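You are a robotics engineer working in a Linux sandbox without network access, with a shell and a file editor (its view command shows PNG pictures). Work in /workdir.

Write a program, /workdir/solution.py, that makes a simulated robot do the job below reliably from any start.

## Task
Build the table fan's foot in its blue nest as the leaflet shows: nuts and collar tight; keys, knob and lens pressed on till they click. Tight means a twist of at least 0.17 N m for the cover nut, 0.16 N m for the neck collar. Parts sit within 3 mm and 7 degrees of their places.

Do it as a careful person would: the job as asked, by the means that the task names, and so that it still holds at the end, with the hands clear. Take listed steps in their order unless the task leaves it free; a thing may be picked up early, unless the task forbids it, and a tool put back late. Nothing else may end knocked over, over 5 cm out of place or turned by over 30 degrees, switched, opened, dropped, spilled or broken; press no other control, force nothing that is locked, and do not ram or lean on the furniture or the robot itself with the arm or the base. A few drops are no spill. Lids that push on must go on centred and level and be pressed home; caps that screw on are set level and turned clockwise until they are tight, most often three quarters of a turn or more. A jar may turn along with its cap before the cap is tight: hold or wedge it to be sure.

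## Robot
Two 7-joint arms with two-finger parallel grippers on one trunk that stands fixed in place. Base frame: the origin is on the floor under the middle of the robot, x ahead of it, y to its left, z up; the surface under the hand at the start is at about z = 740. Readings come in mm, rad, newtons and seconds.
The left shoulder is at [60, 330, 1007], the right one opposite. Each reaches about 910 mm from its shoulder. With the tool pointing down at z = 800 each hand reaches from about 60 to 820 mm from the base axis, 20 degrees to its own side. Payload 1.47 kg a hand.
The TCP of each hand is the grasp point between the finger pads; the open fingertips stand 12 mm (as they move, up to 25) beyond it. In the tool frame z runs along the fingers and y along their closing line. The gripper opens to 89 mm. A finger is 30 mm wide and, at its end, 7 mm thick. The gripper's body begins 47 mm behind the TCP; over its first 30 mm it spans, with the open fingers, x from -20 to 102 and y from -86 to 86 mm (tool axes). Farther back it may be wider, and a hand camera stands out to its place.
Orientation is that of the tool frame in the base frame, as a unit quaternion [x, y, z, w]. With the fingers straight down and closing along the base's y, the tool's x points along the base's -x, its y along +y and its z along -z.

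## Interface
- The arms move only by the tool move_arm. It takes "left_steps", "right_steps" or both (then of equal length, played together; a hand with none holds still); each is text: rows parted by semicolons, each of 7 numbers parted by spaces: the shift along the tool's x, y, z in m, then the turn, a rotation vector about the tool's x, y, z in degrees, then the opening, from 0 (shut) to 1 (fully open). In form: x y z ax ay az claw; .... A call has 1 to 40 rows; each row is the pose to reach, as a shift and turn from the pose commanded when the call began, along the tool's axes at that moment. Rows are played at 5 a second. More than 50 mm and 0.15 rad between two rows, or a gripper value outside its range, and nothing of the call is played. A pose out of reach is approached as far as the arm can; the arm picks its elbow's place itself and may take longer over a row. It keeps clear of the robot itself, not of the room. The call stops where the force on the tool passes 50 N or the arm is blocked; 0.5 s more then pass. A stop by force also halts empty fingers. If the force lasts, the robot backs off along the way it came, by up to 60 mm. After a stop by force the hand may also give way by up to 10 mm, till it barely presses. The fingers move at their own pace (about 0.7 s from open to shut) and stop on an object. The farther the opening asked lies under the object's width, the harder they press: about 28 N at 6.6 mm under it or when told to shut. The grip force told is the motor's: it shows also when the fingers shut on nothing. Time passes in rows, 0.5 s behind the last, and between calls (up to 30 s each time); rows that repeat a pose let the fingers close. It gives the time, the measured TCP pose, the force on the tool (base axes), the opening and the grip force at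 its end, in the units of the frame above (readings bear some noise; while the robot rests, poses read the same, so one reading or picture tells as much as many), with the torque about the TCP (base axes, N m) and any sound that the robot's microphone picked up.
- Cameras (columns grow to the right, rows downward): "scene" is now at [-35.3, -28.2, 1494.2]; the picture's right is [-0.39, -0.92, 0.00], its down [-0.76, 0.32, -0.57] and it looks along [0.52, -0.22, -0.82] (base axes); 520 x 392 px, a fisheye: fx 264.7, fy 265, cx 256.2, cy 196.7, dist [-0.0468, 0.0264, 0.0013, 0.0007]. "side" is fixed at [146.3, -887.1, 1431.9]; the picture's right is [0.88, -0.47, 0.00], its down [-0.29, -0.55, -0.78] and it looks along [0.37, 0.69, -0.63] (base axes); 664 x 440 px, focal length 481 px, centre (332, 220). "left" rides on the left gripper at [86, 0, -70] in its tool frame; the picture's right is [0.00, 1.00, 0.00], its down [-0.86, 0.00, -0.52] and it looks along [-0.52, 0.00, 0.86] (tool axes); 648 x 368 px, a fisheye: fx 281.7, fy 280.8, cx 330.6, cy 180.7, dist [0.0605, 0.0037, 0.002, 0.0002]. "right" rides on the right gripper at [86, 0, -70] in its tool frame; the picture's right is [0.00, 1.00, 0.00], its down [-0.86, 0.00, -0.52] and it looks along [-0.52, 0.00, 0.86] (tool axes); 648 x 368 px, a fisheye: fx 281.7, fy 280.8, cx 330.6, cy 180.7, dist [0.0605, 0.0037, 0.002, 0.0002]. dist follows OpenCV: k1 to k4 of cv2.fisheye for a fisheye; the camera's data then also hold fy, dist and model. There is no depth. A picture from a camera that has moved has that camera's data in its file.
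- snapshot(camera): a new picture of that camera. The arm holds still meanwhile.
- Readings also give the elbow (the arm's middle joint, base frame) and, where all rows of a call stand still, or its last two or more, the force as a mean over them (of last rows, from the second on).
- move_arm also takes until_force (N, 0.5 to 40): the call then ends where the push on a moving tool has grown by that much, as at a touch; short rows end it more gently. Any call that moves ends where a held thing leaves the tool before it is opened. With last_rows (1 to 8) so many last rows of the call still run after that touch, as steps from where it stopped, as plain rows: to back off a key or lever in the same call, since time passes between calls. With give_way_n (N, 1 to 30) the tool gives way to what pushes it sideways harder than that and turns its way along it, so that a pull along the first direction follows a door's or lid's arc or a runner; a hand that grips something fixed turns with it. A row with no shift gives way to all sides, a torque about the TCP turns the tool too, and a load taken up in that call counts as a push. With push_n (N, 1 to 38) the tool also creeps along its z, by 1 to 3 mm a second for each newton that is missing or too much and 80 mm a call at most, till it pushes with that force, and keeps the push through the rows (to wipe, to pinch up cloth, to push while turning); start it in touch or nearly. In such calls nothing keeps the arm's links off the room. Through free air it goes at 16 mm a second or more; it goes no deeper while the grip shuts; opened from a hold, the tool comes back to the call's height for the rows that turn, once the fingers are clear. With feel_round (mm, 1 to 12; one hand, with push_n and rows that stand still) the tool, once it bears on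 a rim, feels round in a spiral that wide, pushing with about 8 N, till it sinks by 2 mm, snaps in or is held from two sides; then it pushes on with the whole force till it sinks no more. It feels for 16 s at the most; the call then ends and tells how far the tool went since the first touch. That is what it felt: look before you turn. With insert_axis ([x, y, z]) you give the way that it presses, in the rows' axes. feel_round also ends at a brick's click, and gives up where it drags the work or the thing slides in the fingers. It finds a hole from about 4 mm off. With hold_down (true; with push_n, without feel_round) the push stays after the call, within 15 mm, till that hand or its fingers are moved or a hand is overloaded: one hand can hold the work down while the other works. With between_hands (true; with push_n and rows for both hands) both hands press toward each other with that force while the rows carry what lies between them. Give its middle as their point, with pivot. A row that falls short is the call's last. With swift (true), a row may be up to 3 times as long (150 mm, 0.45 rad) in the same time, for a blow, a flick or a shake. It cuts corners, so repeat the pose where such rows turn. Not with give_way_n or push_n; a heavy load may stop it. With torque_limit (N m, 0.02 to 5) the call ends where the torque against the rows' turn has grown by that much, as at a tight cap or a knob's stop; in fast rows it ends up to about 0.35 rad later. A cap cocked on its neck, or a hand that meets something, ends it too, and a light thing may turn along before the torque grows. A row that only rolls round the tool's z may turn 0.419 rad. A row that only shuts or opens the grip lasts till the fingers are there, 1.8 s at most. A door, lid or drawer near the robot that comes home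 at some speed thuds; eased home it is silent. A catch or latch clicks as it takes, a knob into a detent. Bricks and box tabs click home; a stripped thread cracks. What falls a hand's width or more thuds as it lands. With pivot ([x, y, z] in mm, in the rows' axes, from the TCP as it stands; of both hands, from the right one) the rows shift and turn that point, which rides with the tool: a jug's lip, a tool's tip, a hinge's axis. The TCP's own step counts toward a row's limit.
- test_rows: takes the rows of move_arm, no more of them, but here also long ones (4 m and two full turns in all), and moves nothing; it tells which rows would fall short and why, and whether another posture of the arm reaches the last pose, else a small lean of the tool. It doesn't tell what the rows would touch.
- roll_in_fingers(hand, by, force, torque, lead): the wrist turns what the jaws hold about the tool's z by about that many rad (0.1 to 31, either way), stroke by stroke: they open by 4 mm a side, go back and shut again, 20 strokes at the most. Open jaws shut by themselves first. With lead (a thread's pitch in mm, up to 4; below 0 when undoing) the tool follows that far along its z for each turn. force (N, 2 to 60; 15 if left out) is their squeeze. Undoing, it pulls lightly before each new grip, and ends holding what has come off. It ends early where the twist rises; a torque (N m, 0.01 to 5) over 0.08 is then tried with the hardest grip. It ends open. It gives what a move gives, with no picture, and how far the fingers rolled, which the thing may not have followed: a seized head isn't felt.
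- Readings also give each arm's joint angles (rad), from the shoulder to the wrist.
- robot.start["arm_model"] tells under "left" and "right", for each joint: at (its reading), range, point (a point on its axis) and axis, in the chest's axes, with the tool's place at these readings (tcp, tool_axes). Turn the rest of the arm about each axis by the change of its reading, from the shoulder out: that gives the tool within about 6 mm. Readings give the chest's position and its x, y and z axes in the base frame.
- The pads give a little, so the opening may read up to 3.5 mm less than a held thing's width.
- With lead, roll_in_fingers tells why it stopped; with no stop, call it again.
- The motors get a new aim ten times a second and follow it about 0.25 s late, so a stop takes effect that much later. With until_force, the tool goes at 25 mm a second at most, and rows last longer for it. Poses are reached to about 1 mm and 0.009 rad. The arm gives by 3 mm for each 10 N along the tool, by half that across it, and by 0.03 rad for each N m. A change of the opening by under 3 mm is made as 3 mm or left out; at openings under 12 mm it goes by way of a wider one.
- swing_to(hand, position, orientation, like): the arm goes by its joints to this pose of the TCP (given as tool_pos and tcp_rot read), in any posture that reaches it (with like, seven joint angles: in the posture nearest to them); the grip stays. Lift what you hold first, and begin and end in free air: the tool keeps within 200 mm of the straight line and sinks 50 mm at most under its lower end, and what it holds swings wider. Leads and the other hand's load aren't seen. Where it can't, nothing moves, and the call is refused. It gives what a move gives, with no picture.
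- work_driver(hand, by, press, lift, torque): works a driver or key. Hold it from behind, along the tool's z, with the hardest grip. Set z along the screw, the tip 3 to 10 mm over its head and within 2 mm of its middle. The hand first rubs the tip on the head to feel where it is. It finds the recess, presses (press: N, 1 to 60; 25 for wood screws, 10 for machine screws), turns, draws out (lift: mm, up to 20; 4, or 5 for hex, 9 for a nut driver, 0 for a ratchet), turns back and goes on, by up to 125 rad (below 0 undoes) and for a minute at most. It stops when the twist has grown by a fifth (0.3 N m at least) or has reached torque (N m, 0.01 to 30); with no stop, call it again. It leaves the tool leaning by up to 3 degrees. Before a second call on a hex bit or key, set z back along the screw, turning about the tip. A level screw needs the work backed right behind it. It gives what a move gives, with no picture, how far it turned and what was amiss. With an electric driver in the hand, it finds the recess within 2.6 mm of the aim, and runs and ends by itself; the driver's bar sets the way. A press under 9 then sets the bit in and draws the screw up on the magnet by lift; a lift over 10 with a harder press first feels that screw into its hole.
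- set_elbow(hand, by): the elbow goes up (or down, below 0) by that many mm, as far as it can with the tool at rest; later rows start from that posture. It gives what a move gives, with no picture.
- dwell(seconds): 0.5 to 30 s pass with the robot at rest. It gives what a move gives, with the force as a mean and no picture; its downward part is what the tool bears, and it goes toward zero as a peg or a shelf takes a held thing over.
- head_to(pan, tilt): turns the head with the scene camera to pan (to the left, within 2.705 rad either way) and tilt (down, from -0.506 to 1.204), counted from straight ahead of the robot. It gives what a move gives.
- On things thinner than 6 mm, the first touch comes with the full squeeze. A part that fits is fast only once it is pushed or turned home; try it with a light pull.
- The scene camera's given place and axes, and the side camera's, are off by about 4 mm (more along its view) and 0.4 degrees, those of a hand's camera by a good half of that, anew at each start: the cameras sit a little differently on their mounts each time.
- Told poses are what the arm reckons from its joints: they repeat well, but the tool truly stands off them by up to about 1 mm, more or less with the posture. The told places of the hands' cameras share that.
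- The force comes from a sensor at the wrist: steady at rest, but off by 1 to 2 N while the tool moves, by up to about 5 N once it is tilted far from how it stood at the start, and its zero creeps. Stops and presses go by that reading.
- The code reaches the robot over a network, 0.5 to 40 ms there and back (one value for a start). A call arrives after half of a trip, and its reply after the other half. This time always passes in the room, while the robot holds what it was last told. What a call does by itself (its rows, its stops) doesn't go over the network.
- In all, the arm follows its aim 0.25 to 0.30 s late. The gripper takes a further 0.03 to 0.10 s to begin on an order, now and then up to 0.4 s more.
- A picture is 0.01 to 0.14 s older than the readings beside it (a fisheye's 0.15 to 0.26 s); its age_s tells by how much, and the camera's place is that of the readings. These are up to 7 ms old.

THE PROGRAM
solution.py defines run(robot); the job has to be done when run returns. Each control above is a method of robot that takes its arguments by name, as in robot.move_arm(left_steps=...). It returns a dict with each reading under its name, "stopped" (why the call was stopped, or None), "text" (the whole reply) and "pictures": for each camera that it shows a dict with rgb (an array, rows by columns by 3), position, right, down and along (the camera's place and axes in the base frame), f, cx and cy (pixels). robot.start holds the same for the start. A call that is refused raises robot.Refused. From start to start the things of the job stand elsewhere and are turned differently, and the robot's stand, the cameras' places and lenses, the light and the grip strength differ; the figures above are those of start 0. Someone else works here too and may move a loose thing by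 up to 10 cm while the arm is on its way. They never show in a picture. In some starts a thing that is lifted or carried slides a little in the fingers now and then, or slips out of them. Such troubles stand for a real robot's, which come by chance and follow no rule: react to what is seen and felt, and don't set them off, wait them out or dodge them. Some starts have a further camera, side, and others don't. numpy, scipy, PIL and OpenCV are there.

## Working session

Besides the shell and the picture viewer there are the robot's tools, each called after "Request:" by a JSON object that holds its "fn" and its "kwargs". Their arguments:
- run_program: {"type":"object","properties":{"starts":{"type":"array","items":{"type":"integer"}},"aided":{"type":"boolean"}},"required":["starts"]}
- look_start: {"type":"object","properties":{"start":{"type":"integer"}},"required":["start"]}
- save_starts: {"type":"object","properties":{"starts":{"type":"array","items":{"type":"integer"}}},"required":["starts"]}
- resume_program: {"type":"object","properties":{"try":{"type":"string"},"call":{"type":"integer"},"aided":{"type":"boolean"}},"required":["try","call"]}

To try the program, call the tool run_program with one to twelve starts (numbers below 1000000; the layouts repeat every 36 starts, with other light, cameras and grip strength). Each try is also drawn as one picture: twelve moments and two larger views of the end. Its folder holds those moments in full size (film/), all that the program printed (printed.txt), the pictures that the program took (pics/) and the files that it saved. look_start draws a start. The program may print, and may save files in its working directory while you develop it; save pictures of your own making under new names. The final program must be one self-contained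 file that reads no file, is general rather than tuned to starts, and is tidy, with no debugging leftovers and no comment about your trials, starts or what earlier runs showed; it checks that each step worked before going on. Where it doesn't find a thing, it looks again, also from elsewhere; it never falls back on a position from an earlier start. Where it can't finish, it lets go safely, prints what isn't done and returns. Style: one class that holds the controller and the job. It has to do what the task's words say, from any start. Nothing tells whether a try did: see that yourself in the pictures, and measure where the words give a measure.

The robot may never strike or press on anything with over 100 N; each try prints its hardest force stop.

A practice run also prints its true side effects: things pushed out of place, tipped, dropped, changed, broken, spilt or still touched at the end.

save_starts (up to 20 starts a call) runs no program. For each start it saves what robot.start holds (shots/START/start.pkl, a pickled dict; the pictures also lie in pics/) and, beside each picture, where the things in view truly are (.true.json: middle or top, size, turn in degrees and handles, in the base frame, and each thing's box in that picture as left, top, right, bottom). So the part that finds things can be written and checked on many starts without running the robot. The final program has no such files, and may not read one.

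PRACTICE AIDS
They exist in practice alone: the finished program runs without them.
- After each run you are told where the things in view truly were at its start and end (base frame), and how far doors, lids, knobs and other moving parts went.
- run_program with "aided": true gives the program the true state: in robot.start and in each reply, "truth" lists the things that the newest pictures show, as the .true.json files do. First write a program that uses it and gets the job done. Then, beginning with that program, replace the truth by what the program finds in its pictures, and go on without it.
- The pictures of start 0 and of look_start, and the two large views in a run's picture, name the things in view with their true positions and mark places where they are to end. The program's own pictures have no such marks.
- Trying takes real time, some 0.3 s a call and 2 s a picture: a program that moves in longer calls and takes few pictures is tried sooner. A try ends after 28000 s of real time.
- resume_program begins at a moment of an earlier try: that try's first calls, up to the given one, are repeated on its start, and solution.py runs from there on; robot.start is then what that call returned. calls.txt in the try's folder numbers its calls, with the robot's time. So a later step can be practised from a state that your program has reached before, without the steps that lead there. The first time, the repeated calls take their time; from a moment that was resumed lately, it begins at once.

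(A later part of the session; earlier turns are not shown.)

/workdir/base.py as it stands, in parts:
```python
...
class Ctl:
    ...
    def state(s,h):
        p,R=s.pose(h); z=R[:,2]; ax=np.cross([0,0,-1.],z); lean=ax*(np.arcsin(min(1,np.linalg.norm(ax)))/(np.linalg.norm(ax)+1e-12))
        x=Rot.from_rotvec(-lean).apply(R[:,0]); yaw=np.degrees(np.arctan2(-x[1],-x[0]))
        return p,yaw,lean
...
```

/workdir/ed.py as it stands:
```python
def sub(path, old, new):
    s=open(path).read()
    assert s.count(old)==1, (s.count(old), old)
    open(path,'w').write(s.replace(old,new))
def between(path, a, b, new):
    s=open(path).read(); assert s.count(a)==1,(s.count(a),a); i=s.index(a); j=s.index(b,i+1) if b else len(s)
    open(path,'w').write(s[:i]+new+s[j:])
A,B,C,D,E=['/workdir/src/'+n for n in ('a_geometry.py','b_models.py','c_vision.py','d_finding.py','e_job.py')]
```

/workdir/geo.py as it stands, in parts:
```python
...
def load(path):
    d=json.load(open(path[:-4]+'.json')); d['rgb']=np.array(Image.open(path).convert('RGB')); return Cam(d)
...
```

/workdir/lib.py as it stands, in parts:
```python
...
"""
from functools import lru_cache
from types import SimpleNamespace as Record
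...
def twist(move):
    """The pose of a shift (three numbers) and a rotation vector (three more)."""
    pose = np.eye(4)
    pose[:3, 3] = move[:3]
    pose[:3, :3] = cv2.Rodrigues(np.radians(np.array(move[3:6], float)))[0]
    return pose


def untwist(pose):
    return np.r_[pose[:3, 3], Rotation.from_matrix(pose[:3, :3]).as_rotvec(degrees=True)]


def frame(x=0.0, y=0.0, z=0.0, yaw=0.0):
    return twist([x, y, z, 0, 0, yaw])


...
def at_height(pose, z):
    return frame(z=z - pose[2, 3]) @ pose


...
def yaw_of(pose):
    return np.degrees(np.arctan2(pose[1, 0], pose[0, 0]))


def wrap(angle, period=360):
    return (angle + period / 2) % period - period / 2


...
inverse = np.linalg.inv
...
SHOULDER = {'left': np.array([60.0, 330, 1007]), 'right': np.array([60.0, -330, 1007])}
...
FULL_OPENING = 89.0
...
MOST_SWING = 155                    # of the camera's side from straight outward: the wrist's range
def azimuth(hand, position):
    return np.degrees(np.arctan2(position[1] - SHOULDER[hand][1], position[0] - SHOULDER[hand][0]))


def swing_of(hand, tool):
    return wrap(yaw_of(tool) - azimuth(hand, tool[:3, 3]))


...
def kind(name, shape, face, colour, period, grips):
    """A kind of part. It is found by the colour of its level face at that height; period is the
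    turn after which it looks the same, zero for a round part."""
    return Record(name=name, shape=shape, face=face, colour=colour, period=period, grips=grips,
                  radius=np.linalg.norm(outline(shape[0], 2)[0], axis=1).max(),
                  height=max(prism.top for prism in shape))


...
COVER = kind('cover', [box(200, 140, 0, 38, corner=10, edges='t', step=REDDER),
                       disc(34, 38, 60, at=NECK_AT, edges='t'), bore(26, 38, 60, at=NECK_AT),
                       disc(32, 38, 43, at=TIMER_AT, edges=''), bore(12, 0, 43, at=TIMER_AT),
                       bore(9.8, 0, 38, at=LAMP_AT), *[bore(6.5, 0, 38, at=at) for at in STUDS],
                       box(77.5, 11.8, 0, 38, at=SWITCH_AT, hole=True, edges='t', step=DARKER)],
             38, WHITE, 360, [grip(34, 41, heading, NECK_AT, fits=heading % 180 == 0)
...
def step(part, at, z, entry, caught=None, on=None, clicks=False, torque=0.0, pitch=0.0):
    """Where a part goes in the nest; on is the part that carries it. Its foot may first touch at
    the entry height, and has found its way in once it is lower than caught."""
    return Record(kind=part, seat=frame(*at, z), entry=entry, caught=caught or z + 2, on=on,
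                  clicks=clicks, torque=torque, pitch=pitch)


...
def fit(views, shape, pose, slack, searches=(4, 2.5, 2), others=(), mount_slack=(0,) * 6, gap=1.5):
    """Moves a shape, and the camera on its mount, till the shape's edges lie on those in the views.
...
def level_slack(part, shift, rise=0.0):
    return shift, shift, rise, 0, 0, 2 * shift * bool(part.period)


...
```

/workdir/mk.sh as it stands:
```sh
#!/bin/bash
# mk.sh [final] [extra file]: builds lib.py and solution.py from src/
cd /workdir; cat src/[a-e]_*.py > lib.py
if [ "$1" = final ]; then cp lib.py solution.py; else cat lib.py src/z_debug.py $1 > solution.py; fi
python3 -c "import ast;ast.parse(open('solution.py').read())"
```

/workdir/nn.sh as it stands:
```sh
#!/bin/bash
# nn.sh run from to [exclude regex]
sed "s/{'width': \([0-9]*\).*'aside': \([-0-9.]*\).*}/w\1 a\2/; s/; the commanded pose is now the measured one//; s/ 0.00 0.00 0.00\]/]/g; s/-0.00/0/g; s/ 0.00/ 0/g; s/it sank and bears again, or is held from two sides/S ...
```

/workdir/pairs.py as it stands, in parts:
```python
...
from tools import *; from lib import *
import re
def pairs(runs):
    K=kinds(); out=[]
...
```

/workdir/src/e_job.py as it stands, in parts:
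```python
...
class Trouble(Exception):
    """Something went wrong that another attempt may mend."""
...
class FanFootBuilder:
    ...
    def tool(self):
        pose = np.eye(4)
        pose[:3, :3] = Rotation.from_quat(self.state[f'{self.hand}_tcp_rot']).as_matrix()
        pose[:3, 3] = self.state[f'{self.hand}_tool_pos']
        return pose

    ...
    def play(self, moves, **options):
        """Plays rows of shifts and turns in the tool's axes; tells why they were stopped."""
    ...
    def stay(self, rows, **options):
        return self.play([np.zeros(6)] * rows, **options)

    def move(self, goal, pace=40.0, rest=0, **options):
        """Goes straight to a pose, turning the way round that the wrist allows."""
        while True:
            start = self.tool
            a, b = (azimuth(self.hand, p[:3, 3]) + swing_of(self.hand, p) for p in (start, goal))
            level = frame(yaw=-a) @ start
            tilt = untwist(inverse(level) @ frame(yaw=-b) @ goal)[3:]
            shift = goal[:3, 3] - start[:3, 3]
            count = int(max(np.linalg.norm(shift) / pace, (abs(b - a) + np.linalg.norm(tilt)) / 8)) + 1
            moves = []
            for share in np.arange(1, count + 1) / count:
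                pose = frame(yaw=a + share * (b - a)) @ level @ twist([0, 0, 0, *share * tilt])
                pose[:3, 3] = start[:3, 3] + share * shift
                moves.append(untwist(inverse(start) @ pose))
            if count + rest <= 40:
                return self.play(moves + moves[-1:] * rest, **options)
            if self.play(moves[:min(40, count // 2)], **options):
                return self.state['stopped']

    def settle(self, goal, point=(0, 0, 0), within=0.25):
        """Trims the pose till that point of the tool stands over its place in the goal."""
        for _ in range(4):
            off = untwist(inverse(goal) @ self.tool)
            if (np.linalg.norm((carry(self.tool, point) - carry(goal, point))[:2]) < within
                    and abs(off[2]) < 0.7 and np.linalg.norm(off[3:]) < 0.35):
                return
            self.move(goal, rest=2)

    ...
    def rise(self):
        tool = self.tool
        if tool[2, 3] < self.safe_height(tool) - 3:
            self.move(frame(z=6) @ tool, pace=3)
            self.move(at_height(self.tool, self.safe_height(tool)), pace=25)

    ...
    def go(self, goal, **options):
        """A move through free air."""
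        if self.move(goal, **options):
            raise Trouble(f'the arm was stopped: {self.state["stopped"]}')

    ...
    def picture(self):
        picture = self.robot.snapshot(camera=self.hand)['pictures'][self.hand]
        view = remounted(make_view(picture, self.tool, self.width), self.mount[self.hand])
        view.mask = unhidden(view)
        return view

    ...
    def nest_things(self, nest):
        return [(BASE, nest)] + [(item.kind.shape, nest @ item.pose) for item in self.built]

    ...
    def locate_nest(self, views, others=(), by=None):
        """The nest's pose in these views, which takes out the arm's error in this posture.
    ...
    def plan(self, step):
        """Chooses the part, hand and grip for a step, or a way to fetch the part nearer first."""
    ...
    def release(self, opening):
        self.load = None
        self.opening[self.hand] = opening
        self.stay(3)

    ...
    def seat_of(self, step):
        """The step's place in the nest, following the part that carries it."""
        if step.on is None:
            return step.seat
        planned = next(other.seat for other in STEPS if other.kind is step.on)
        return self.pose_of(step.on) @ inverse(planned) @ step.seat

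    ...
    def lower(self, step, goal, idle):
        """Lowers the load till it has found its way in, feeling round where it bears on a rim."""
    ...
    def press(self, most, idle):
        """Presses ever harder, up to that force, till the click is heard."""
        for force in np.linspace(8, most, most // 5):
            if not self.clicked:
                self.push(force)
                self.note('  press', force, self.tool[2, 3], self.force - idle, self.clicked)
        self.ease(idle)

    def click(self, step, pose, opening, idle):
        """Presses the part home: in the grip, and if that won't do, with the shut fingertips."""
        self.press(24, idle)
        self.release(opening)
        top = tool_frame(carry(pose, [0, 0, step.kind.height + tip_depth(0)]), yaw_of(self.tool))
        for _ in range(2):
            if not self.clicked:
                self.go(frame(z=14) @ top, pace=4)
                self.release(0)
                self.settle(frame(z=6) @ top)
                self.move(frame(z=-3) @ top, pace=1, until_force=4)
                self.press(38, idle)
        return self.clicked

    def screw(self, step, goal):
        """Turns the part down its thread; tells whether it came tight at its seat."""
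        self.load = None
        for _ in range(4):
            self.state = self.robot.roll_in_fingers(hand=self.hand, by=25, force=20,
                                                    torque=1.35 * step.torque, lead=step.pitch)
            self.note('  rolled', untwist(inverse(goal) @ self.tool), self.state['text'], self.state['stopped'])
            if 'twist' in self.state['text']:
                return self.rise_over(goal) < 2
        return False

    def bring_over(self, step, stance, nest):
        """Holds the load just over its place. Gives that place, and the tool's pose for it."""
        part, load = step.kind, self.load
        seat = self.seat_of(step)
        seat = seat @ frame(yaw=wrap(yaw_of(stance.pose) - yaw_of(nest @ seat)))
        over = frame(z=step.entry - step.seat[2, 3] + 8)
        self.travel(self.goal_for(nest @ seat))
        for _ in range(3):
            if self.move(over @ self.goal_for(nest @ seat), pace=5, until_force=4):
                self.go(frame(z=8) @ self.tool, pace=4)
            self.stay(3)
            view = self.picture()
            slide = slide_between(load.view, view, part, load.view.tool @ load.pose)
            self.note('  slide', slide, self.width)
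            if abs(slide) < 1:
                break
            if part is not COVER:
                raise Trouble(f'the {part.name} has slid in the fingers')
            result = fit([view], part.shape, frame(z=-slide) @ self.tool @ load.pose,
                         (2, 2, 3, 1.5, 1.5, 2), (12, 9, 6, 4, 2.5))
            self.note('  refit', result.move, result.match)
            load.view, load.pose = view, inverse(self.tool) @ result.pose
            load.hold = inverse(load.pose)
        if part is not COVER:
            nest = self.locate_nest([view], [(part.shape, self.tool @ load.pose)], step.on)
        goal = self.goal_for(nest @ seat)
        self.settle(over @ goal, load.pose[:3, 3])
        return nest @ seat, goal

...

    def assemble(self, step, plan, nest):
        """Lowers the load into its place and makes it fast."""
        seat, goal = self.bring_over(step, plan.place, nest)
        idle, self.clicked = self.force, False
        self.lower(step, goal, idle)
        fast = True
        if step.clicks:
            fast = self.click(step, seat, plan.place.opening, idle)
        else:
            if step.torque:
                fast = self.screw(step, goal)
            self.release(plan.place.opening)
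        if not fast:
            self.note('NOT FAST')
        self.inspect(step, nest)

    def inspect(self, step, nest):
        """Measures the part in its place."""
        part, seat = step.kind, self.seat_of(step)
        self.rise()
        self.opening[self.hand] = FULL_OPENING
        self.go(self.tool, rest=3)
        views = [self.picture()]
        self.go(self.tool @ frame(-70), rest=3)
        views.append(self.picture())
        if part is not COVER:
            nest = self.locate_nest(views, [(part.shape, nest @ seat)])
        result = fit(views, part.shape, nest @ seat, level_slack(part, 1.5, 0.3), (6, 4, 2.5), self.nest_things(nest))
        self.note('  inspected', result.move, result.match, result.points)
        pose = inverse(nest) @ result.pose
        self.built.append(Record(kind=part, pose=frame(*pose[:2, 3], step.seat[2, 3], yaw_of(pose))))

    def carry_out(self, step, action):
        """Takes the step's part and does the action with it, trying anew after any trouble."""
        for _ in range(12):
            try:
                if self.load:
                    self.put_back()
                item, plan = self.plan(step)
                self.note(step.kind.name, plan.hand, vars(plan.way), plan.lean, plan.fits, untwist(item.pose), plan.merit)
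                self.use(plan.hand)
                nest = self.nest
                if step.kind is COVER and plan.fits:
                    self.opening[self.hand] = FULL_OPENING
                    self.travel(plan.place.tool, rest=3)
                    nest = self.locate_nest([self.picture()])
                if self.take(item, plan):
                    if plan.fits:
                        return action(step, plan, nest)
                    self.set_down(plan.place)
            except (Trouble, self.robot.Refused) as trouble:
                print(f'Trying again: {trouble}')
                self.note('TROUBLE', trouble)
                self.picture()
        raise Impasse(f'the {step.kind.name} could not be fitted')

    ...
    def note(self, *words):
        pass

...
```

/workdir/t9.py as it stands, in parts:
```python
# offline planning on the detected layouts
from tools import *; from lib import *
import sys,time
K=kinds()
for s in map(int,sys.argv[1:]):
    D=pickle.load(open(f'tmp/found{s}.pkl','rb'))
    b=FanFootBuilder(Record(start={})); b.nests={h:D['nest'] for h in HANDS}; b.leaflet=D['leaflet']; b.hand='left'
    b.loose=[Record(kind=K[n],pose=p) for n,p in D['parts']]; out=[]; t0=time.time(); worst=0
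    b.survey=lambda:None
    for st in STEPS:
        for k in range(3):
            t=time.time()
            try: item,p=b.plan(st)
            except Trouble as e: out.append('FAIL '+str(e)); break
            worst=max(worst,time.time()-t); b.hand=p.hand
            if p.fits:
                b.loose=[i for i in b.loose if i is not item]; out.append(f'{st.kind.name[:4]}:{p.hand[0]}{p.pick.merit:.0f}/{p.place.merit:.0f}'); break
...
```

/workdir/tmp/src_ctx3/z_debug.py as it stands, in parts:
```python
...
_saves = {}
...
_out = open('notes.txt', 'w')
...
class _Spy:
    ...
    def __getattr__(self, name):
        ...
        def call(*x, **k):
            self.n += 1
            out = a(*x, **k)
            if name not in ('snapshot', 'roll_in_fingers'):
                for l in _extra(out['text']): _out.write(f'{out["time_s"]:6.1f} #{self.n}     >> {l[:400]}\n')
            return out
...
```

```bash
cd /workdir && for s in 0 3 7; do echo == $s; ./nn.sh 015_start$s 0 99999 'gripped\|astride\|seen\|nest\|calib' 190 | sed 's/the twist at the wrist rose to the torque asked for/TW/; s/fingers rolled/fr/'; done
```

```text
== 0
  83.4 #58 cover right w34 a0 0 True [553.9 -374.0 740.1 0 0 -89.9] 10.27
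 117.8 #80   slide 0.25 34.00
 126.3 #83   lowered [0.18 -0.34 -0.29 0.24 0.08 0.12] [0 0.60 1.00]
 133.1 #90   inspected [0.13 0.92 0.02 0 0 0.02] 0.86 1127
 133.1 #90 nut right w23 a0 0 True [436.3 97.6 740.1] 11.00
 153.9 #104   slide -0.25 22.00
 158.1 #106   lowered [-0.35 -0.61 -5.52 0.22 0.06 -0.05] [-0.37 0.24 -0.40]
 218.7 #107   rolled [0.14 -0.45 -3.12 0.93 0.73 150.9] fr: 18.326 / strokes: 7 None
 296.1 #108   rolled [-1.00 0.52 -0.02 -0.30 1.11 130.7] fr: 18.727 / strokes: 8 / stopped: TW the twist at the wrist rose to the
 306.8 #109   extra 0.17 [-0.49 0.23 0.08 -0.51 0.77 133.0] [0.07 -0.06 -0.03] fr: 0.017 / strokes: 2 / stopped: TW
 317.8 #110   extra 0.23 [-0.25 0.02 0.08 -0.43 0.49 133.6] [0.02 -0.12 -0.02] fr: 0.017 / strokes: 2 / stopped: TW
 329.0 #111   extra 0.30 [-0.01 -0.19 0.18 -0.58 0.45 137.0] [0.05 -0.11 -0.02] fr: 0.017 / strokes: 2 / stopped: TW
 349.8 #112   extra 0.40 [0.07 0.67 0.08 -0.99 0.26 91.1] [0.00 -0.07 -0.02] fr: 1.222 / strokes: 3 / stopped: TW
 364.9 #113   extra 0.50 [0.73 -0.68 0.08 -1.16 0.79 144.7] [-0.03 -0.08 -0.02] fr: 2.007 / strokes: 3
 386.4 #114   extra 0.65 [0.73 -0.68 0.28 -1.11 0.16 136.8] [0.10 -0.11 -0.02] fr: 2.007 / strokes: 3
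 408.1 #115   extra 0.80 [-0.67 -0.45 0.98 -1.29 0.39 129.2] [0.04 -0.10 -0.01] fr: 2.007 / strokes: 3
 429.3 #116   extra 1.00 [-0.08 0.12 0.58 -1.92 -0.37 122.4] [0.09 -0.07 -0.02] fr: 2.007 / strokes: 3
 443.3 #117   extra 1.30 [-0.61 0.05 0.88 -2.61 0.21 175.9] [0.07 -0.07 -0.02] fr: 2.007 / strokes: 2
 450.4 #124   inspected [0.59 0.19 0.03] 0.17 128
 450.4 #124 nut right w23 a0 0 True [621.4 82.1 740.1] 11.00
 475.0 #140   slide -0.25 22.00
 481.4 #144   lowered [0.77 0.40 -6.61 0.25 -0.07 -0.27] [-0.26 0.44 0.10]
 541.7 #145   rolled [0.83 0.53 -4.91 0.16 1.06 -169.2] fr: 19.024 / strokes: 7 None
 618.4 #146   rolled [1.51 -0.18 -3.01 0.60 -0.92 132.5] fr: 18.204 / strokes: 8 / stopped: TW the twist at the wrist rose to the
 629.7 #147   extra 0.17 [1.59 0.17 -3.11 0.60 -0.93 134.0] [0.12 -0.10 -0.01] fr: 0.017 / strokes: 2 / stopped: TW
 641.1 #148   extra 0.23 [1.34 0.29 -3.11 0.64 -1.08 136.7] [0.10 -0.08 -0.02] fr: 0.017 / strokes: 2 / stopped: TW
 661.3 #149   extra 0.30 [0.86 0.44 -3.01 0.71 -0.63 139.1] [0.13 -0.07 -0.02] fr: 1.065 / strokes: 3 / stopped: TW
 682.5 #150   extra 0.40 [1.20 -0.51 -3.41 0.47 -0.44 93.8] [0.04 -0.06 -0.02] fr: 1.309 / strokes: 3 / stopped: TW
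 705.3 #151   extra 0.50 [1.70 -0.12 -3.51 0.48 -0.07 147.7] [0.10 -0.04 -0.02] fr: 1.745 / strokes: 4 / stopped: TW
 726.8 #152   extra 0.65 [1.55 -0.59 -3.91 0.32 -0.10 139.9] [0.14 0.01 -0.02] fr: 2.007 / strokes: 3
 750.8 #153   extra 0.80 [0.71 0.28 -4.11 -0.76 0.23 -176.4] [0.12 -0.03 0] fr: 2.007 / strokes: 3
 771.2 #154   extra 1.00 [1.66 -0.02 -4.01 0.70 0.12 177.3] [0.15 -0.06 -0.01] fr: 2.007 / strokes: 2
 791.9 #155   extra 1.30 [1.87 0.58 -3.71 0.57 -0.25 171.4] [0.08 0 -0.02] fr: 2.007 / strokes: 2
 793.3 #156 NOT FAST
 798.5 #162   inspected [0.59 -0.03 -0.01] 0.17 128
 798.5 #162 tube right w25 a0 0 True [393.7 -438.6 740.1] 11.00
 824.6 #180   slide -0.25 24.40
 831.6 #185   lowered [0.07 0.38 -22.46 -0.04 0.23 0.04] [-0.46 1.00 0.30]
 833.2 #186   pushed [1.09 0.21 -22.26 0.09 0.13 0.04] [0.63 0.95 -6.80]
 834.7 #187   pushed [1.12 0.12 -22.26 0.07 0.25 0.04] [0.74 0.99 -6.80]
 842.0 #188     >> went: [1.2, -1.2, -21.4]
 842.0 #188     >> stopped in row 2 (right hand): SANK
 843.6 #189   lowered [2.09 0.68 -0.46 0.34 0.06 -0.07] [-0.24 0.66 -0.20]
 848.5 #194   inspected [0.31 1.03 -0.08] 0.41 192
 848.5 #194 collar right w45 a0 0 True [415.7 -272.4 740.1] 11.00
 877.4 #214   slide -0.25 43.20
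 892.4 #220   lowered [1.34 -0.51 -4.37 -0.22 0.13 0.02] [2.51 -0.16 0.31]
 958.4 #223   rolled [1.63 -0.57 2.23 -1.23 0.27 150.7] fr: 18.326 / strokes: 7 None
 979.1 #224   rolled [1.48 -0.84 2.23 0.09 -0.24 -9.62] fr: 0.175 / strokes: 2 / stopped: TW the twist at the wrist rose to the t
 991.0 #225   extra 0.17 [1.46 -0.94 2.13 0.10 -0.12 -8.70] [0.11 -0.13 -0.01] fr: 0.017 / strokes: 2 / stopped: TW
1003.0 #226   extra 0.23 [1.58 -0.86 2.03 0.11 -0.01 -4.80] [0.13 -0.06 -0.02] fr: 0.017 / strokes: 2 / stopped: TW
1015.1 #227   extra 0.30 [1.17 -0.89 2.03 0.13 0.22 1.87] [0.07 -0.07 -0.02] fr: 0.017 / strokes: 2 / stopped: TW
1027.3 #228   extra 0.40 [1.01 -0.65 1.93 0.02 0.23 9.28] [0.10 -0.09 -0.01] fr: 0.017 / strokes: 2 / stopped: TW
1039.9 #229   extra 0.50 [0.64 -0.99 1.63 0.02 0.23 24.02] [0.13 -0.01 -0.02] fr: 0.017 / strokes: 2 / stopped: TW
1053.4 #230   extra 0.65 [-0.65 -2.49 1.33 -0.10 0.25 47.0] [0.05 -0.02 -0.02] fr: 0.367 / strokes: 2 / stopped: TW
1077.6 #231   extra 0.80 [1.89 -0.31 1.43 0.14 0.12 100.7] [0.10 -0.02 -0.03] fr: 1.92 / strokes: 4 / stopped: it turns too hard, or the strokes slip, at about 0.63 N m
1101.9 #232   extra 1.00 [0.76 -1.42 0.23 0.06 0.64 93.1] [0.11 -0.07 -0.02] fr: 2.007 / strokes: 3
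1119.2 #233   extra 1.30 [1.20 -0.18 -0.27 -0.29 0.18 146.3] [0.10 -0.05 -0.04] fr: 2.007 / strokes: 2
1126.3 #240   inspected [1.18 -0.48 -0.07] 0.15 210
1129.1 #241     >> right hand out of reach, approached as far as the arm can: row 6 (row 6: joint 7 at its end (1 is at the shoulder); short by 10.0 mm and 0.087 rad)
== 3
  86.2 #58 cover right w34 a0 0 True [608.1 -268.1 739.9 0 0 -171.0] 10.40
 119.2 #77   slide -0.25 34.00
 126.6 #79   lowered [0.27 0.84 -0.13 0 0.16 0.22] [0 -0.10 0.20]
 133.5 #86   inspected [-0.30 0.68 0.19 0 0 -0.18] 0.87 1138
 133.5 #86 nut right w23 a0 0 True [364.4 171.6 739.9] 11.00
 152.2 #100   slide -0.25 22.10
 159.9 #105   lowered [0.14 0.05 -5.71 -0.15 0.07 -0.04] [0.08 0.06 -0.10]
 220.9 #106   rolled [-0.78 -0.72 -2.61 0.77 -0.63 -169.7] fr: 19.024 / strokes: 7 None
 297.3 #107   rolled [0.11 0.40 0.89 -0.53 -0.65 132.5] fr: 18.204 / strokes: 8 / stopped: TW the twist at the wrist rose to the 
 308.6 #108   extra 0.17 [0.17 0.33 0.89 -0.31 -0.42 133.6] [0.03 0 -0.01] fr: 0.017 / strokes: 2 / stopped: TW
 319.6 #109   extra 0.23 [0.30 0.17 0.99 -0.23 -0.24 134.9] [0.00 0 0] fr: 0.017 / strokes: 2 / stopped: TW
 331.0 #110   extra 0.30 [0.91 -0.10 0.69 -0.14 -0.05 137.0] [0.03 -0.04 -0.01] fr: 0.017 / strokes: 2 / stopped: TW
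 352.1 #111   extra 0.40 [0.22 0.11 1.49 -0.33 0.15 91.7] [0.01 -0.01 -0.01] fr: 1.326 / strokes: 3 / stopped: TW
 367.3 #112   extra 0.50 [-0.64 0.05 1.79 0.18 0.39 144.9] [0.02 -0.03 -0.01] fr: 2.007 / strokes: 3
 388.8 #113   extra 0.65 [-0.57 0.75 1.59 -0.01 0.47 137.1] [0.00 0.01 -0.01] fr: 2.007 / strokes: 3
 410.7 #114   extra 0.80 [-0.46 0.46 1.59 0.22 0.23 128.8] [-0.02 -0.02 -0.01] fr: 2.007 / strokes: 3
 424.7 #115   extra 1.00 [-0.02 0.56 1.49 -0.50 -0.18 -178.2] [-0.01 -0.02 0] fr: 2.007 / strokes: 2
 444.8 #116   extra 1.30 [-0.46 0.46 1.49 0.50 0.18 175.4] [-0.04 0.01 -0.01] fr: 2.007 / strokes: 2
 451.6 #123   inspected [0.24 -0.41 0.01] 0.17 128
 451.6 #123 nut left w23 a0 0 True [514.6 231.1 739.9] 11.00
 479.6 #141   slide -0.25 22.40
 487.1 #146   lowered [0.14 0.01 -5.69 -0.25 -0.03 -0.15] [0.42 0.04 -0.40]
 547.5 #147   rolled [-0.39 -0.46 -2.29 -0.26 0.28 -169.7] fr: 19.024 / strokes: 7 None
 624.5 #148   rolled [-0.35 -0.10 -0.19 -0.37 -0.17 128.5] fr: 18.029 / strokes: 8 / stopped: TW the twist at the wrist rose to t
 635.8 #149   extra 0.17 [-0.07 -0.08 -0.09 -0.32 -0.04 129.7] [0.04 -0.02 0.03] fr: 0.017 / strokes: 2 / stopped: TW
 647.1 #150   extra 0.23 [-0.45 0.25 -0.09 -0.27 0.10 130.2] [0.04 0.03 0.02] fr: 0.017 / strokes: 2 / stopped: TW
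 658.9 #151   extra 0.30 [0.17 -0.41 0.01 -0.27 0.10 134.2] [0.05 0.02 0.02] fr: 0.017 / strokes: 2 / stopped: TW
 679.7 #152   extra 0.40 [-0.10 -0.58 0.41 -0.36 0.13 88.3] [0.07 0.03 0.03] fr: 1.222 / strokes: 3 / stopped: TW
 694.8 #153   extra 0.50 [-0.40 0.46 0.51 -0.47 0.01 141.6] [0.04 0.03 0.03] fr: 2.007 / strokes: 3
 716.2 #154   extra 0.65 [0.71 -0.08 0.41 -0.47 -0.45 133.4] [0.05 0.03 0.03] fr: 2.007 / strokes: 3
 738.4 #155   extra 0.80 [0.51 -0.17 0.41 -0.33 -0.48 125.7] [0.10 0.03 0.03] fr: 2.007 / strokes: 3
 753.2 #156   extra 1.00 [-0.10 0.35 0.21 -0.75 -0.49 179.0] [0.07 0.05 0.04] fr: 2.007 / strokes: 2
 773.4 #157   extra 1.30 [-0.51 0.17 0.11 -0.66 -0.31 172.4] [0.09 0.05 0.04] fr: 2.007 / strokes: 2
 780.2 #164   inspected [-0.93 -0.28 0] 0.20 128
 780.2 #164 tube right w25 a0 0 True [402.4 -482.9 739.9] 11.00
 806.0 #180   slide -0.25 24.80
 813.1 #185   lowered [-0.32 0.14 -21.83 0.14 -0.08 -0.07] [0.17 0.10 1.00]
 814.6 #186   pushed [0.01 0.56 -4.23 0.14 -0.08 -0.07] [0.33 0.42 0.80]
 816.2 #187   pushed [0.47 0.37 0.07 -0.03 0.11 0.04] [-2.37 0.94 -8.10]
 825.5 #196   inspected [-0.13 0.36 0] 0.46 192
 825.5 #196 collar right w45 a0 0 True [381.3 -384.2 739.9] 11.00
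 850.3 #213   slide -0.25 43.60
 859.7 #218   lowered [0.33 0.22 -39.1 -0.23 -0.04 0.32] [0.06 0.13 0.10]
 861.3 #219   pushed [1.11 0.40 -39.1 -0.06 0.34 0.43] [-1.28 1.34 -7.31]
 862.8 #220   pushed [1.40 0.50 -38.8 -0.08 0.45 0.43] [-1.25 1.35 -8.81]
 867.9 #221     >> went: [0.3, 0.7, -29.0]
 867.9 #221     >> stopped in row 2 (right hand): SANK
 869.2 #222   lowered [1.85 0.14 -9.13 2.38 -0.28 -0.26] [-0.21 0.57 0.18]
 870.7 #223   pushed [0.63 0.86 -4.43 1.91 -0.25 -0.15] [2.28 1.06 0.26]
 936.8 #224   rolled [0.01 1.38 -1.13 0.27 -1.53 150.1] fr: 18.326 / strokes: 7 None
 959.6 #225   rolled [-0.60 0.73 -0.73 0.30 0.29 -35.0] fr: 0.716 / strokes: 2 / stopped: TW the twist at the wrist rose to the t
 971.5 #226   extra 0.17 [-0.70 0.70 -0.63 0.42 0.31 -31.8] [0.03 0.01 -0.01] fr: 0.017 / strokes: 2 / stopped: TW
 983.6 #227   extra 0.23 [-0.84 0.22 -0.73 0.51 0.44 -25.37] [0.00 0 -0.02] fr: 0.017 / strokes: 2 / stopped: TW
 995.9 #228   extra 0.30 [-0.71 0.16 -0.83 0.60 0.57 -16.24] [-0.01 0.02 -0.02] fr: 0.017 / strokes: 2 / stopped: TW
1008.0 #229   extra 0.40 [-0.74 -0.06 -1.03 0.69 0.70 -9.64] [-0.03 0 -0.02] fr: 0.017 / strokes: 2 / stopped: TW
1021.0 #230   extra 0.50 [-0.57 0.64 -1.23 0.67 0.82 10.38] [-0.01 -0.03 -0.02] fr: 0.14 / strokes: 2 / stopped: TW
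1034.5 #231   extra 0.65 [-1.66 0.13 -1.23 0.84 0.62 34.9] [-0.01 -0.01 -0.03] fr: 0.367 / strokes: 2 / stopped: TW
1043.6 #232   extra 0.80 [-3.41 2.58 -1.23 1.30 -0.24 149.6] [0.01 -0.03 -0.02] fr: 2.007 / strokes: 2
1067.0 #233   extra 1.00 [-3.97 0.04 -1.83 1.09 -0.11 142.1] [-0.03 -0.01 -0.02] fr: 2.007 / strokes: 2
1091.0 #234   extra 1.30 [-3.81 -0.12 -1.93 0.80 -0.31 135.3] [-0.01 0.01 -0.02] fr: 2.007 / strokes: 2
1098.0 #241   inspected [2.59 -1.14 -0.04] 0.10 209
== 7
  84.5 #58 cover right w34 a0 0 True [707.9 -399.8 740.7 0 0 91.6] 10.04
 126.1 #80   slide -0.25 34.00
 136.0 #84   lowered [0.15 -0.60 0.70 -0.24 -0.08 0] [-0.20 0.81 -1.40]
 144.0 #92   inspected [-0.29 -0.92 -0.05 0 0 0.11] 0.87 1123
 144.0 #92 nut right w23 a0 0 True [560.3 -300.6 740.7] 11.00
 166.5 #108   slide -0.25 22.80
 173.9 #113   lowered [0.26 -0.13 -6.18 -0.16 -0.28 0.01] [-0.04 -0.94 -0.50]
 234.3 #114   rolled [0.83 0.89 -3.88 -0.77 -1.09 170.2] fr: 18.675 / strokes: 7 None
 302.6 #115   rolled [-0.03 0.17 -1.08 -0.32 -0.79 170.9] fr: 18.85 / strokes: 7 None
 346.6 #116   rolled [1.35 0.38 -1.18 0.17 -0.19 -8.01] fr: 6.283 / strokes: 5 / stopped: TW the twist at the wrist rose to the t
 357.7 #117   extra 0.17 [1.29 0.69 -1.08 0.09 -0.33 -9.35] [-0.09 -0.10 0] fr: 0.0 / strokes: 2 / stopped: TW
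 366.3 #118   extra 0.23 [0.98 0.63 -0.78 -0.32 -0.36 105.2] [-0.09 -0.10 0] fr: 2.007 / strokes: 2
 377.8 #119   extra 0.30 [0.99 0.41 -0.68 -0.03 -0.45 126.1] [-0.05 -0.08 0] fr: 0.349 / strokes: 2 / stopped: TW
 398.6 #120   extra 0.40 [0.74 0.84 -1.08 0.25 -0.45 81.0] [-0.04 -0.11 0.01] fr: 1.326 / strokes: 3 / stopped: TW
 413.7 #121   extra 0.50 [0.57 0.74 -1.08 0.51 -0.77 134.6] [-0.06 -0.10 0.01] fr: 2.007 / strokes: 3
 434.9 #122   extra 0.65 [0.48 -0.11 -0.08 0.28 -0.51 126.6] [-0.07 -0.13 0.01] fr: 2.007 / strokes: 3
 456.0 #123   extra 0.80 [0.21 -0.04 -0.08 0.71 -0.52 118.9] [-0.06 -0.15 0] fr: 2.007 / strokes: 3
 469.9 #124   extra 1.00 [0.53 0.61 -0.48 0.60 -0.91 172.0] [-0.06 -0.13 0] fr: 2.007 / strokes: 2
 490.2 #125   extra 1.30 [0.16 0.85 0.02 0.99 -1.12 165.8] [-0.06 -0.17 -0.01] fr: 2.007 / strokes: 2
 497.1 #132   inspected [-0.03 -1.01 0.04] 0.16 128
 497.1 #132 nut left w23 a0 0 False [545.5 254.6 740.7] 8.00
 526.8 #148   set down [504.7 200.4 741.1 0 0 -10.00]
 530.6 #151 nut right w23 a0 0 True [504.7 200.4 740.7 0 0 -10.00] 11.00
 555.1 #167   slide -0.25 22.80
 558.7 #169   lowered [0.33 -0.56 -6.10 0.13 -0.09 0] [-0.87 -0.84 -0.60]
 619.8 #170   rolled [0.97 -1.18 -3.70 -0.61 -1.49 -169.5] fr: 19.024 / strokes: 7 None
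 688.4 #171   rolled [1.32 -0.95 -1.00 0.03 -1.20 -169.2] fr: 18.85 / strokes: 7 None
 707.2 #172   rolled [1.57 -1.07 -0.80 -0.65 0.36 21.18] fr: 0.017 / strokes: 2 / stopped: TW the twist at the wrist rose to the 
 718.5 #173   extra 0.17 [1.96 -1.26 -0.80 -0.51 0.26 24.05] [0.01 -0.19 0] fr: 0.017 / strokes: 2 / stopped: TW
 729.4 #174   extra 0.23 [2.33 -0.81 -1.00 -0.53 0.38 25.42] [-0.01 -0.16 0] fr: 0.017 / strokes: 2 / stopped: TW
 741.0 #175   extra 0.30 [2.73 -0.45 -1.00 -0.54 0.38 28.53] [0.02 -0.15 -0.01] fr: 0.017 / strokes: 2 / stopped: TW
 757.1 #176   extra 0.40 [0.07 -0.44 -0.40 -0.13 0.75 145.0] [0.05 -0.15 -0.02] fr: 2.007 / strokes: 3
 778.8 #177   extra 0.50 [1.63 -2.43 -0.40 -0.42 0.68 137.3] [0.04 -0.11 -0.01] fr: 2.007 / strokes: 3
 800.2 #178   extra 0.65 [1.13 -1.02 -1.10 -0.69 0.61 130.4] [0.06 -0.11 -0.01] fr: 2.007 / strokes: 3
 814.8 #179   extra 0.80 [1.60 -0.85 -0.90 0.85 -0.75 -176.2] [0.06 -0.14 -0.02] fr: 2.007 / strokes: 2
 834.8 #180   extra 1.00 [2.31 -1.34 -0.40 -0.93 0.20 177.3] [0.02 -0.13 -0.02] fr: 2.007 / strokes: 2
 854.8 #181   extra 1.30 [2.56 -1.15 -0.10 -1.04 -0.01 170.6] [0.07 -0.11 -0.02] fr: 2.007 / strokes: 2
 861.4 #188   inspected [-0.13 -0.47 -0.03] 0.15 128
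 861.4 #188 tube right w25 a0 0 True [500.0 -415.1 740.7] 11.00
 880.8 #202   slide 0.25 24.80
 887.8 #207   lowered [-0.57 -0.11 -20.19 -0.15 0.21 -0.26] [-1.04 -0.06 0]
 889.3 #208   pushed [-0.29 -0.01 -7.79 -0.15 0.21 -0.26] [-1.20 -0.22 -0.30]
 890.8 #209   pushed [-0.28 -0.32 0.31 -0.06 0.34 -0.26] [-5.39 0.07 -8.43]
 898.9 #217   inspected [-0.25 -0.97 0.02] 0.45 192
 898.9 #217 collar right w45 a0 0 True [444.7 -332.9 740.7] 11.00
 927.4 #237   slide -0.25 44.00
 935.8 #242   lowered [0.78 0.31 -45.5 0 0 -0.36] [-0.87 0.53 -0.40]
 937.4 #243   pushed [1.50 -0.61 -45.4 0.11 -0.02 -0.49] [-2.79 1.97 -7.80]
 938.9 #244   pushed [1.13 -0.47 -44.9 0.13 0.09 -0.36] [-1.88 2.07 -7.61]
 947.3 #245     >> went: [-3.2, 0.4, -42.1]
 947.3 #245     >> stopped in row 2 (right hand): SANK
 948.4 #246   lowered [-2.03 0.51 -3.15 0.56 2.46 0.22] [-0.94 0.47 -1.25]
1011.9 #247   rolled [-0.78 -0.71 1.75 1.20 -0.07 140.1] fr: 18.151 / strokes: 7 None
1033.2 #248   rolled [-0.74 -0.62 1.75 -0.47 1.25 -7.79] fr: 0.367 / strokes: 2 / stopped: TW the twist at the wrist rose to the 
1045.0 #249   extra 0.17 [-0.74 -0.62 1.65 -0.38 1.12 -7.90] [0.01 -0.15 -0.01] fr: 0.0 / strokes: 2 / stopped: TW
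1056.9 #250   extra 0.23 [-0.71 -0.52 1.65 -0.38 1.12 -3.51] [0.04 -0.14 -0.01] fr: 0.017 / strokes: 2 / stopped: TW
1069.0 #251   extra 0.30 [-0.67 -0.43 1.55 -0.29 0.98 4.18] [0.06 -0.14 -0.02] fr: 0.017 / strokes: 2 / stopped: TW
1081.4 #252   extra 0.40 [-0.93 -0.55 1.55 -0.51 1.03 12.49] [0.08 -0.10 -0.01] fr: 0.017 / strokes: 2 / stopped: TW
1094.9 #253   extra 0.50 [-1.30 -0.94 1.45 -0.52 1.04 31.8] [0.08 -0.11 -0.01] fr: 0.192 / strokes: 2 / stopped: TW
1108.4 #254   extra 0.65 [-1.14 -1.11 1.35 -0.44 0.93 56.1] [0.02 -0.12 -0.01] fr: 0.367 / strokes: 2 / stopped: TW
1125.7 #255   extra 0.80 [-0.58 -0.46 0.85 0.06 1.08 109.8] [0.06 -0.12 -0.01] fr: 2.007 / strokes: 2
1150.0 #256   extra 1.00 [-0.22 -0.07 1.35 -0.30 1.26 102.0] [0.08 -0.10 -0.02] fr: 2.007 / strokes: 3
1174.1 #257   extra 1.30 [-0.32 -0.35 1.55 -0.79 0.67 94.4] [0.09 -0.12 -0.02] fr: 2.007 / strokes: 3
1181.0 #264   inspected [1.38 -0.49 -0.06] 0.15 206
```

```bash
cd /workdir && python3 - <<'EOF'
import pickle
s=pickle.load(open('shots/0/start.pkl','rb'))
print(s.keys())
for j in s['arm_model']['left']['joints'] if isinstance(s['arm_model']['left'],dict) and 'joints' in s['arm_model']['left'] else [s['arm_model']['left']]: print(j)
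EOF
tail -3 runs/015_start0/printed.txt
```

```text
dict_keys(['stopped', 'text', 'time_s', 'left_tool_pos', 'left_tcp_rot', 'left_contact_force', 'left_torque', 'left_grip_width', 'left_finger_force', 'left_joint angles', 'left_elbow', 'right_tool_pos', 'right_tcp_rot', 'right_contact_force', 'right_torque', 'right_grip_width', 'right_finger_force', 'right_joint angles', 'right_elbow', 'chest position', 'chest axes', 'head pan, tilt', 'pictures', 'arm_model'])
{'at': [0.50091, -0.05952, 0.04416, 1.91812, 0.00332, 1.2816, -2.596], 'range': [[-3.05433, 3.05433], [-2.02458, 2.05949], [-3.05433, 3.05433], [-0.05236, 3.15905], [-3.05433, 3.05433], [-1.65806, 3.10669], [-3.05433, 3.05433]], 'point': [[60.0, 330.0, 0.0], [60.0, 330.0, 0.0], [44.7, 338.4, 292.5], [89.5, 311.2, 295.6], [389.2, 129.6, 272.7], [389.2, 129.6, 272.7], [454.3, 90.1, 175.8]], 'axis': [[0.0, 0.0, -1.0], [0.4803, 0.8771, 0.0], [0.0522, -0.0286, -0.9982], [0.5184, 0.8551, 0.0026], [-0.8203, 0.4965, 0.2839], [0.5177, 0.8556, -0.0005], [-0.0008, 0.0011, 1.0]], 'slides': [False, False, False, False, False, False, False], 'tcp': [454.4, 90.0, 26.0], 'tool_axes': [[-1.0, -0.0015, -0.0008], [-0.0015, 1.0, -0.0011], [0.0008, -0.0011, -1.0]]}
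built 5 real 1426 cpu 9
```

```bash
cd /workdir && python3 - <<'EOF'
from ed import *
between(E,'    def move(self, goal','    def settle','''    def turn_to(self, goal):
        """The turn about the vertical that leads to the pose, the way round that the wrist allows."""
        hand, start = self.hand, self.tool
        turn = wrap(yaw_of(goal) - yaw_of(start))
        if abs(swing_of(hand, goal)) > MOST_SWING + 5:
            return turn
        wrist = np.degrees(self.state[f'{hand}_joint angles'][6]) * np.sign(SHOULDER[hand][1])
        rough = azimuth(hand, goal[:3, 3]) + swing_of(hand, goal) - azimuth(hand, start[:3, 3]) - wrist
        return rough + wrap(turn - rough)

    def move(self, goal, pace=40.0, rest=0, **options):
        """Goes straight to a pose, by so many mm a row, and rests there for so many rows."""
        while True:
            start, turn = self.tool, self.turn_to(goal)
            tilt = untwist(inverse(frame(yaw=turn) @ start) @ goal)[3:]
            shift = goal[:3, 3] - start[:3, 3]
            count = int(max(np.linalg.norm(shift) / pace, (abs(turn) + np.linalg.norm(tilt)) / 8)) + 1
            moves = []
            for share in np.arange(1, count + 1) / count:
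                pose = frame(yaw=share * turn) @ start @ twist([0, 0, 0, *share * tilt])
                pose[:3, 3] = start[:3, 3] + share * shift
                moves.append(untwist(inverse(start) @ pose))
            if count + rest <= 40:
                return self.play(moves + moves[-1:] * rest, **options)
            if self.play(moves[:min(40, count // 2)], **options):
                return self.state['stopped']

''')
between(E,'    def screw(self','    def bring_over','''    def roll(self, by, **options):
        """Rolls the load between the fingers; gives how far, in rad."""
        self.state = self.robot.roll_in_fingers(hand=self.hand, by=by, force=20, **options)
        self.note('  rolled', self.tool[2, 3], self.state['text'])
        return float(re.search(r'fingers rolled: (\\S+)', self.state['text'])[1])

    def screw(self, step):
        """Turns the part down its thread till a second try finds it tight; takes it off again if it
        binds early or never comes tight."""
        rolled, stops = 0.0, 0
        for _ in range(7):
            turn = self.roll(25, torque=1.6 * step.torque, lead=step.pitch)
            rolled += turn
            stops = 1 + stops * (turn < 0.6) if 'twist' in self.state['text'] else 0
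            if stops == 2:
                break
        if stops == 2 and rolled > 4 * np.pi:
            return
        for _ in range(int(rolled / 20) + 1):
            self.roll(-min(rolled + 2, 20), lead=-step.pitch)
        self.stay(5)
        raise Trouble(f'the {step.kind.name} did not screw down')

''')
between(E,'    def assemble(','    def carry_out','''    def assemble(self, step, plan, nest):
        """Lowers the load into its place, makes it fast and checks that it is."""
        part = step.kind
        seat, goal = self.bring_over(step, plan.place, nest)
        idle, self.clicked = self.force, False
        self.lower(step, goal, idle)
        if step.torque:
            self.screw(step)
        if step.clicks:
            self.click(step, seat, plan.place.opening, idle)
        else:
            self.release(plan.place.opening)
        self.rise()
        self.opening[self.hand] = FULL_OPENING
        self.go(at_height(goal, self.tool[2, 3]), rest=3)
        pose = self.inspect(step, nest)
        if step.clicks and not self.clicked or pose is None:
            self.loose.append(Record(kind=part, pose=seat))
            raise Trouble(f'the {part.name} does not sit in its place')
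        self.built.append(Record(kind=part, pose=pose))

    def inspect(self, step, nest):
        """The part's pose in the nest as the camera sees it, or None if it is not in its place."""
        part, seat = step.kind, self.seat_of(step)
        if step.clicks or step.torque:
            return seat
        views = [self.picture()]
        self.go(self.tool @ frame(-70), rest=3)
        views.append(self.picture())
        if part is not COVER:
            nest = self.locate_nest(views, [(part.shape, nest @ seat)])
        result = fit(views, part.shape, nest @ seat, level_slack(part, 1.5, 0.3), (6, 4, 2.5),
                     self.nest_things(nest))
        self.note('  inspected', result.move, result.match, result.points)
        if result.match > 0.15 and np.hypot(*result.move[:2]) < 3 and abs(result.move[5]) < 7:
            return at_height(inverse(nest) @ result.pose, seat[2, 3])
        return None

''')
sub(E,'''                self.press(38, idle)
        return self.clicked
''','''                self.press(38, idle)
''')
sub(A,'from functools import lru_cache','import re\nfrom functools import lru_cache')
sub('src/z_debug.py',"            if name not in ('snapshot', 'roll_in_fingers'):","            if name == 'roll_in_fingers' and not _saves: _saves['keys'] = list(out); _out.write(str([k for k in out if not k.startswith(('left', 'right'))]) + '\\n')\n            if name not in ('snapshot', 'roll_in_fingers'):")
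EOF
./mk.sh; timeout 500 python3 t9.py 2 2>&1 | tail -25
```

```text
2 [485.  -0.] t5/0.8 weig:l8/8 weig:l8/8 capa:l8/3 term:l8/2 lamp:l8/3 swit:l8/3 time:l8/3 cove:r7/6 nut:r8/3 nut:l8/3 red :r8/6 whit:l7/4 yell:r6/4 blue:r8/4 trim:r8/3 lens:r8/3 knob:r7/4 tube:r8/8 coll:r8/8
```

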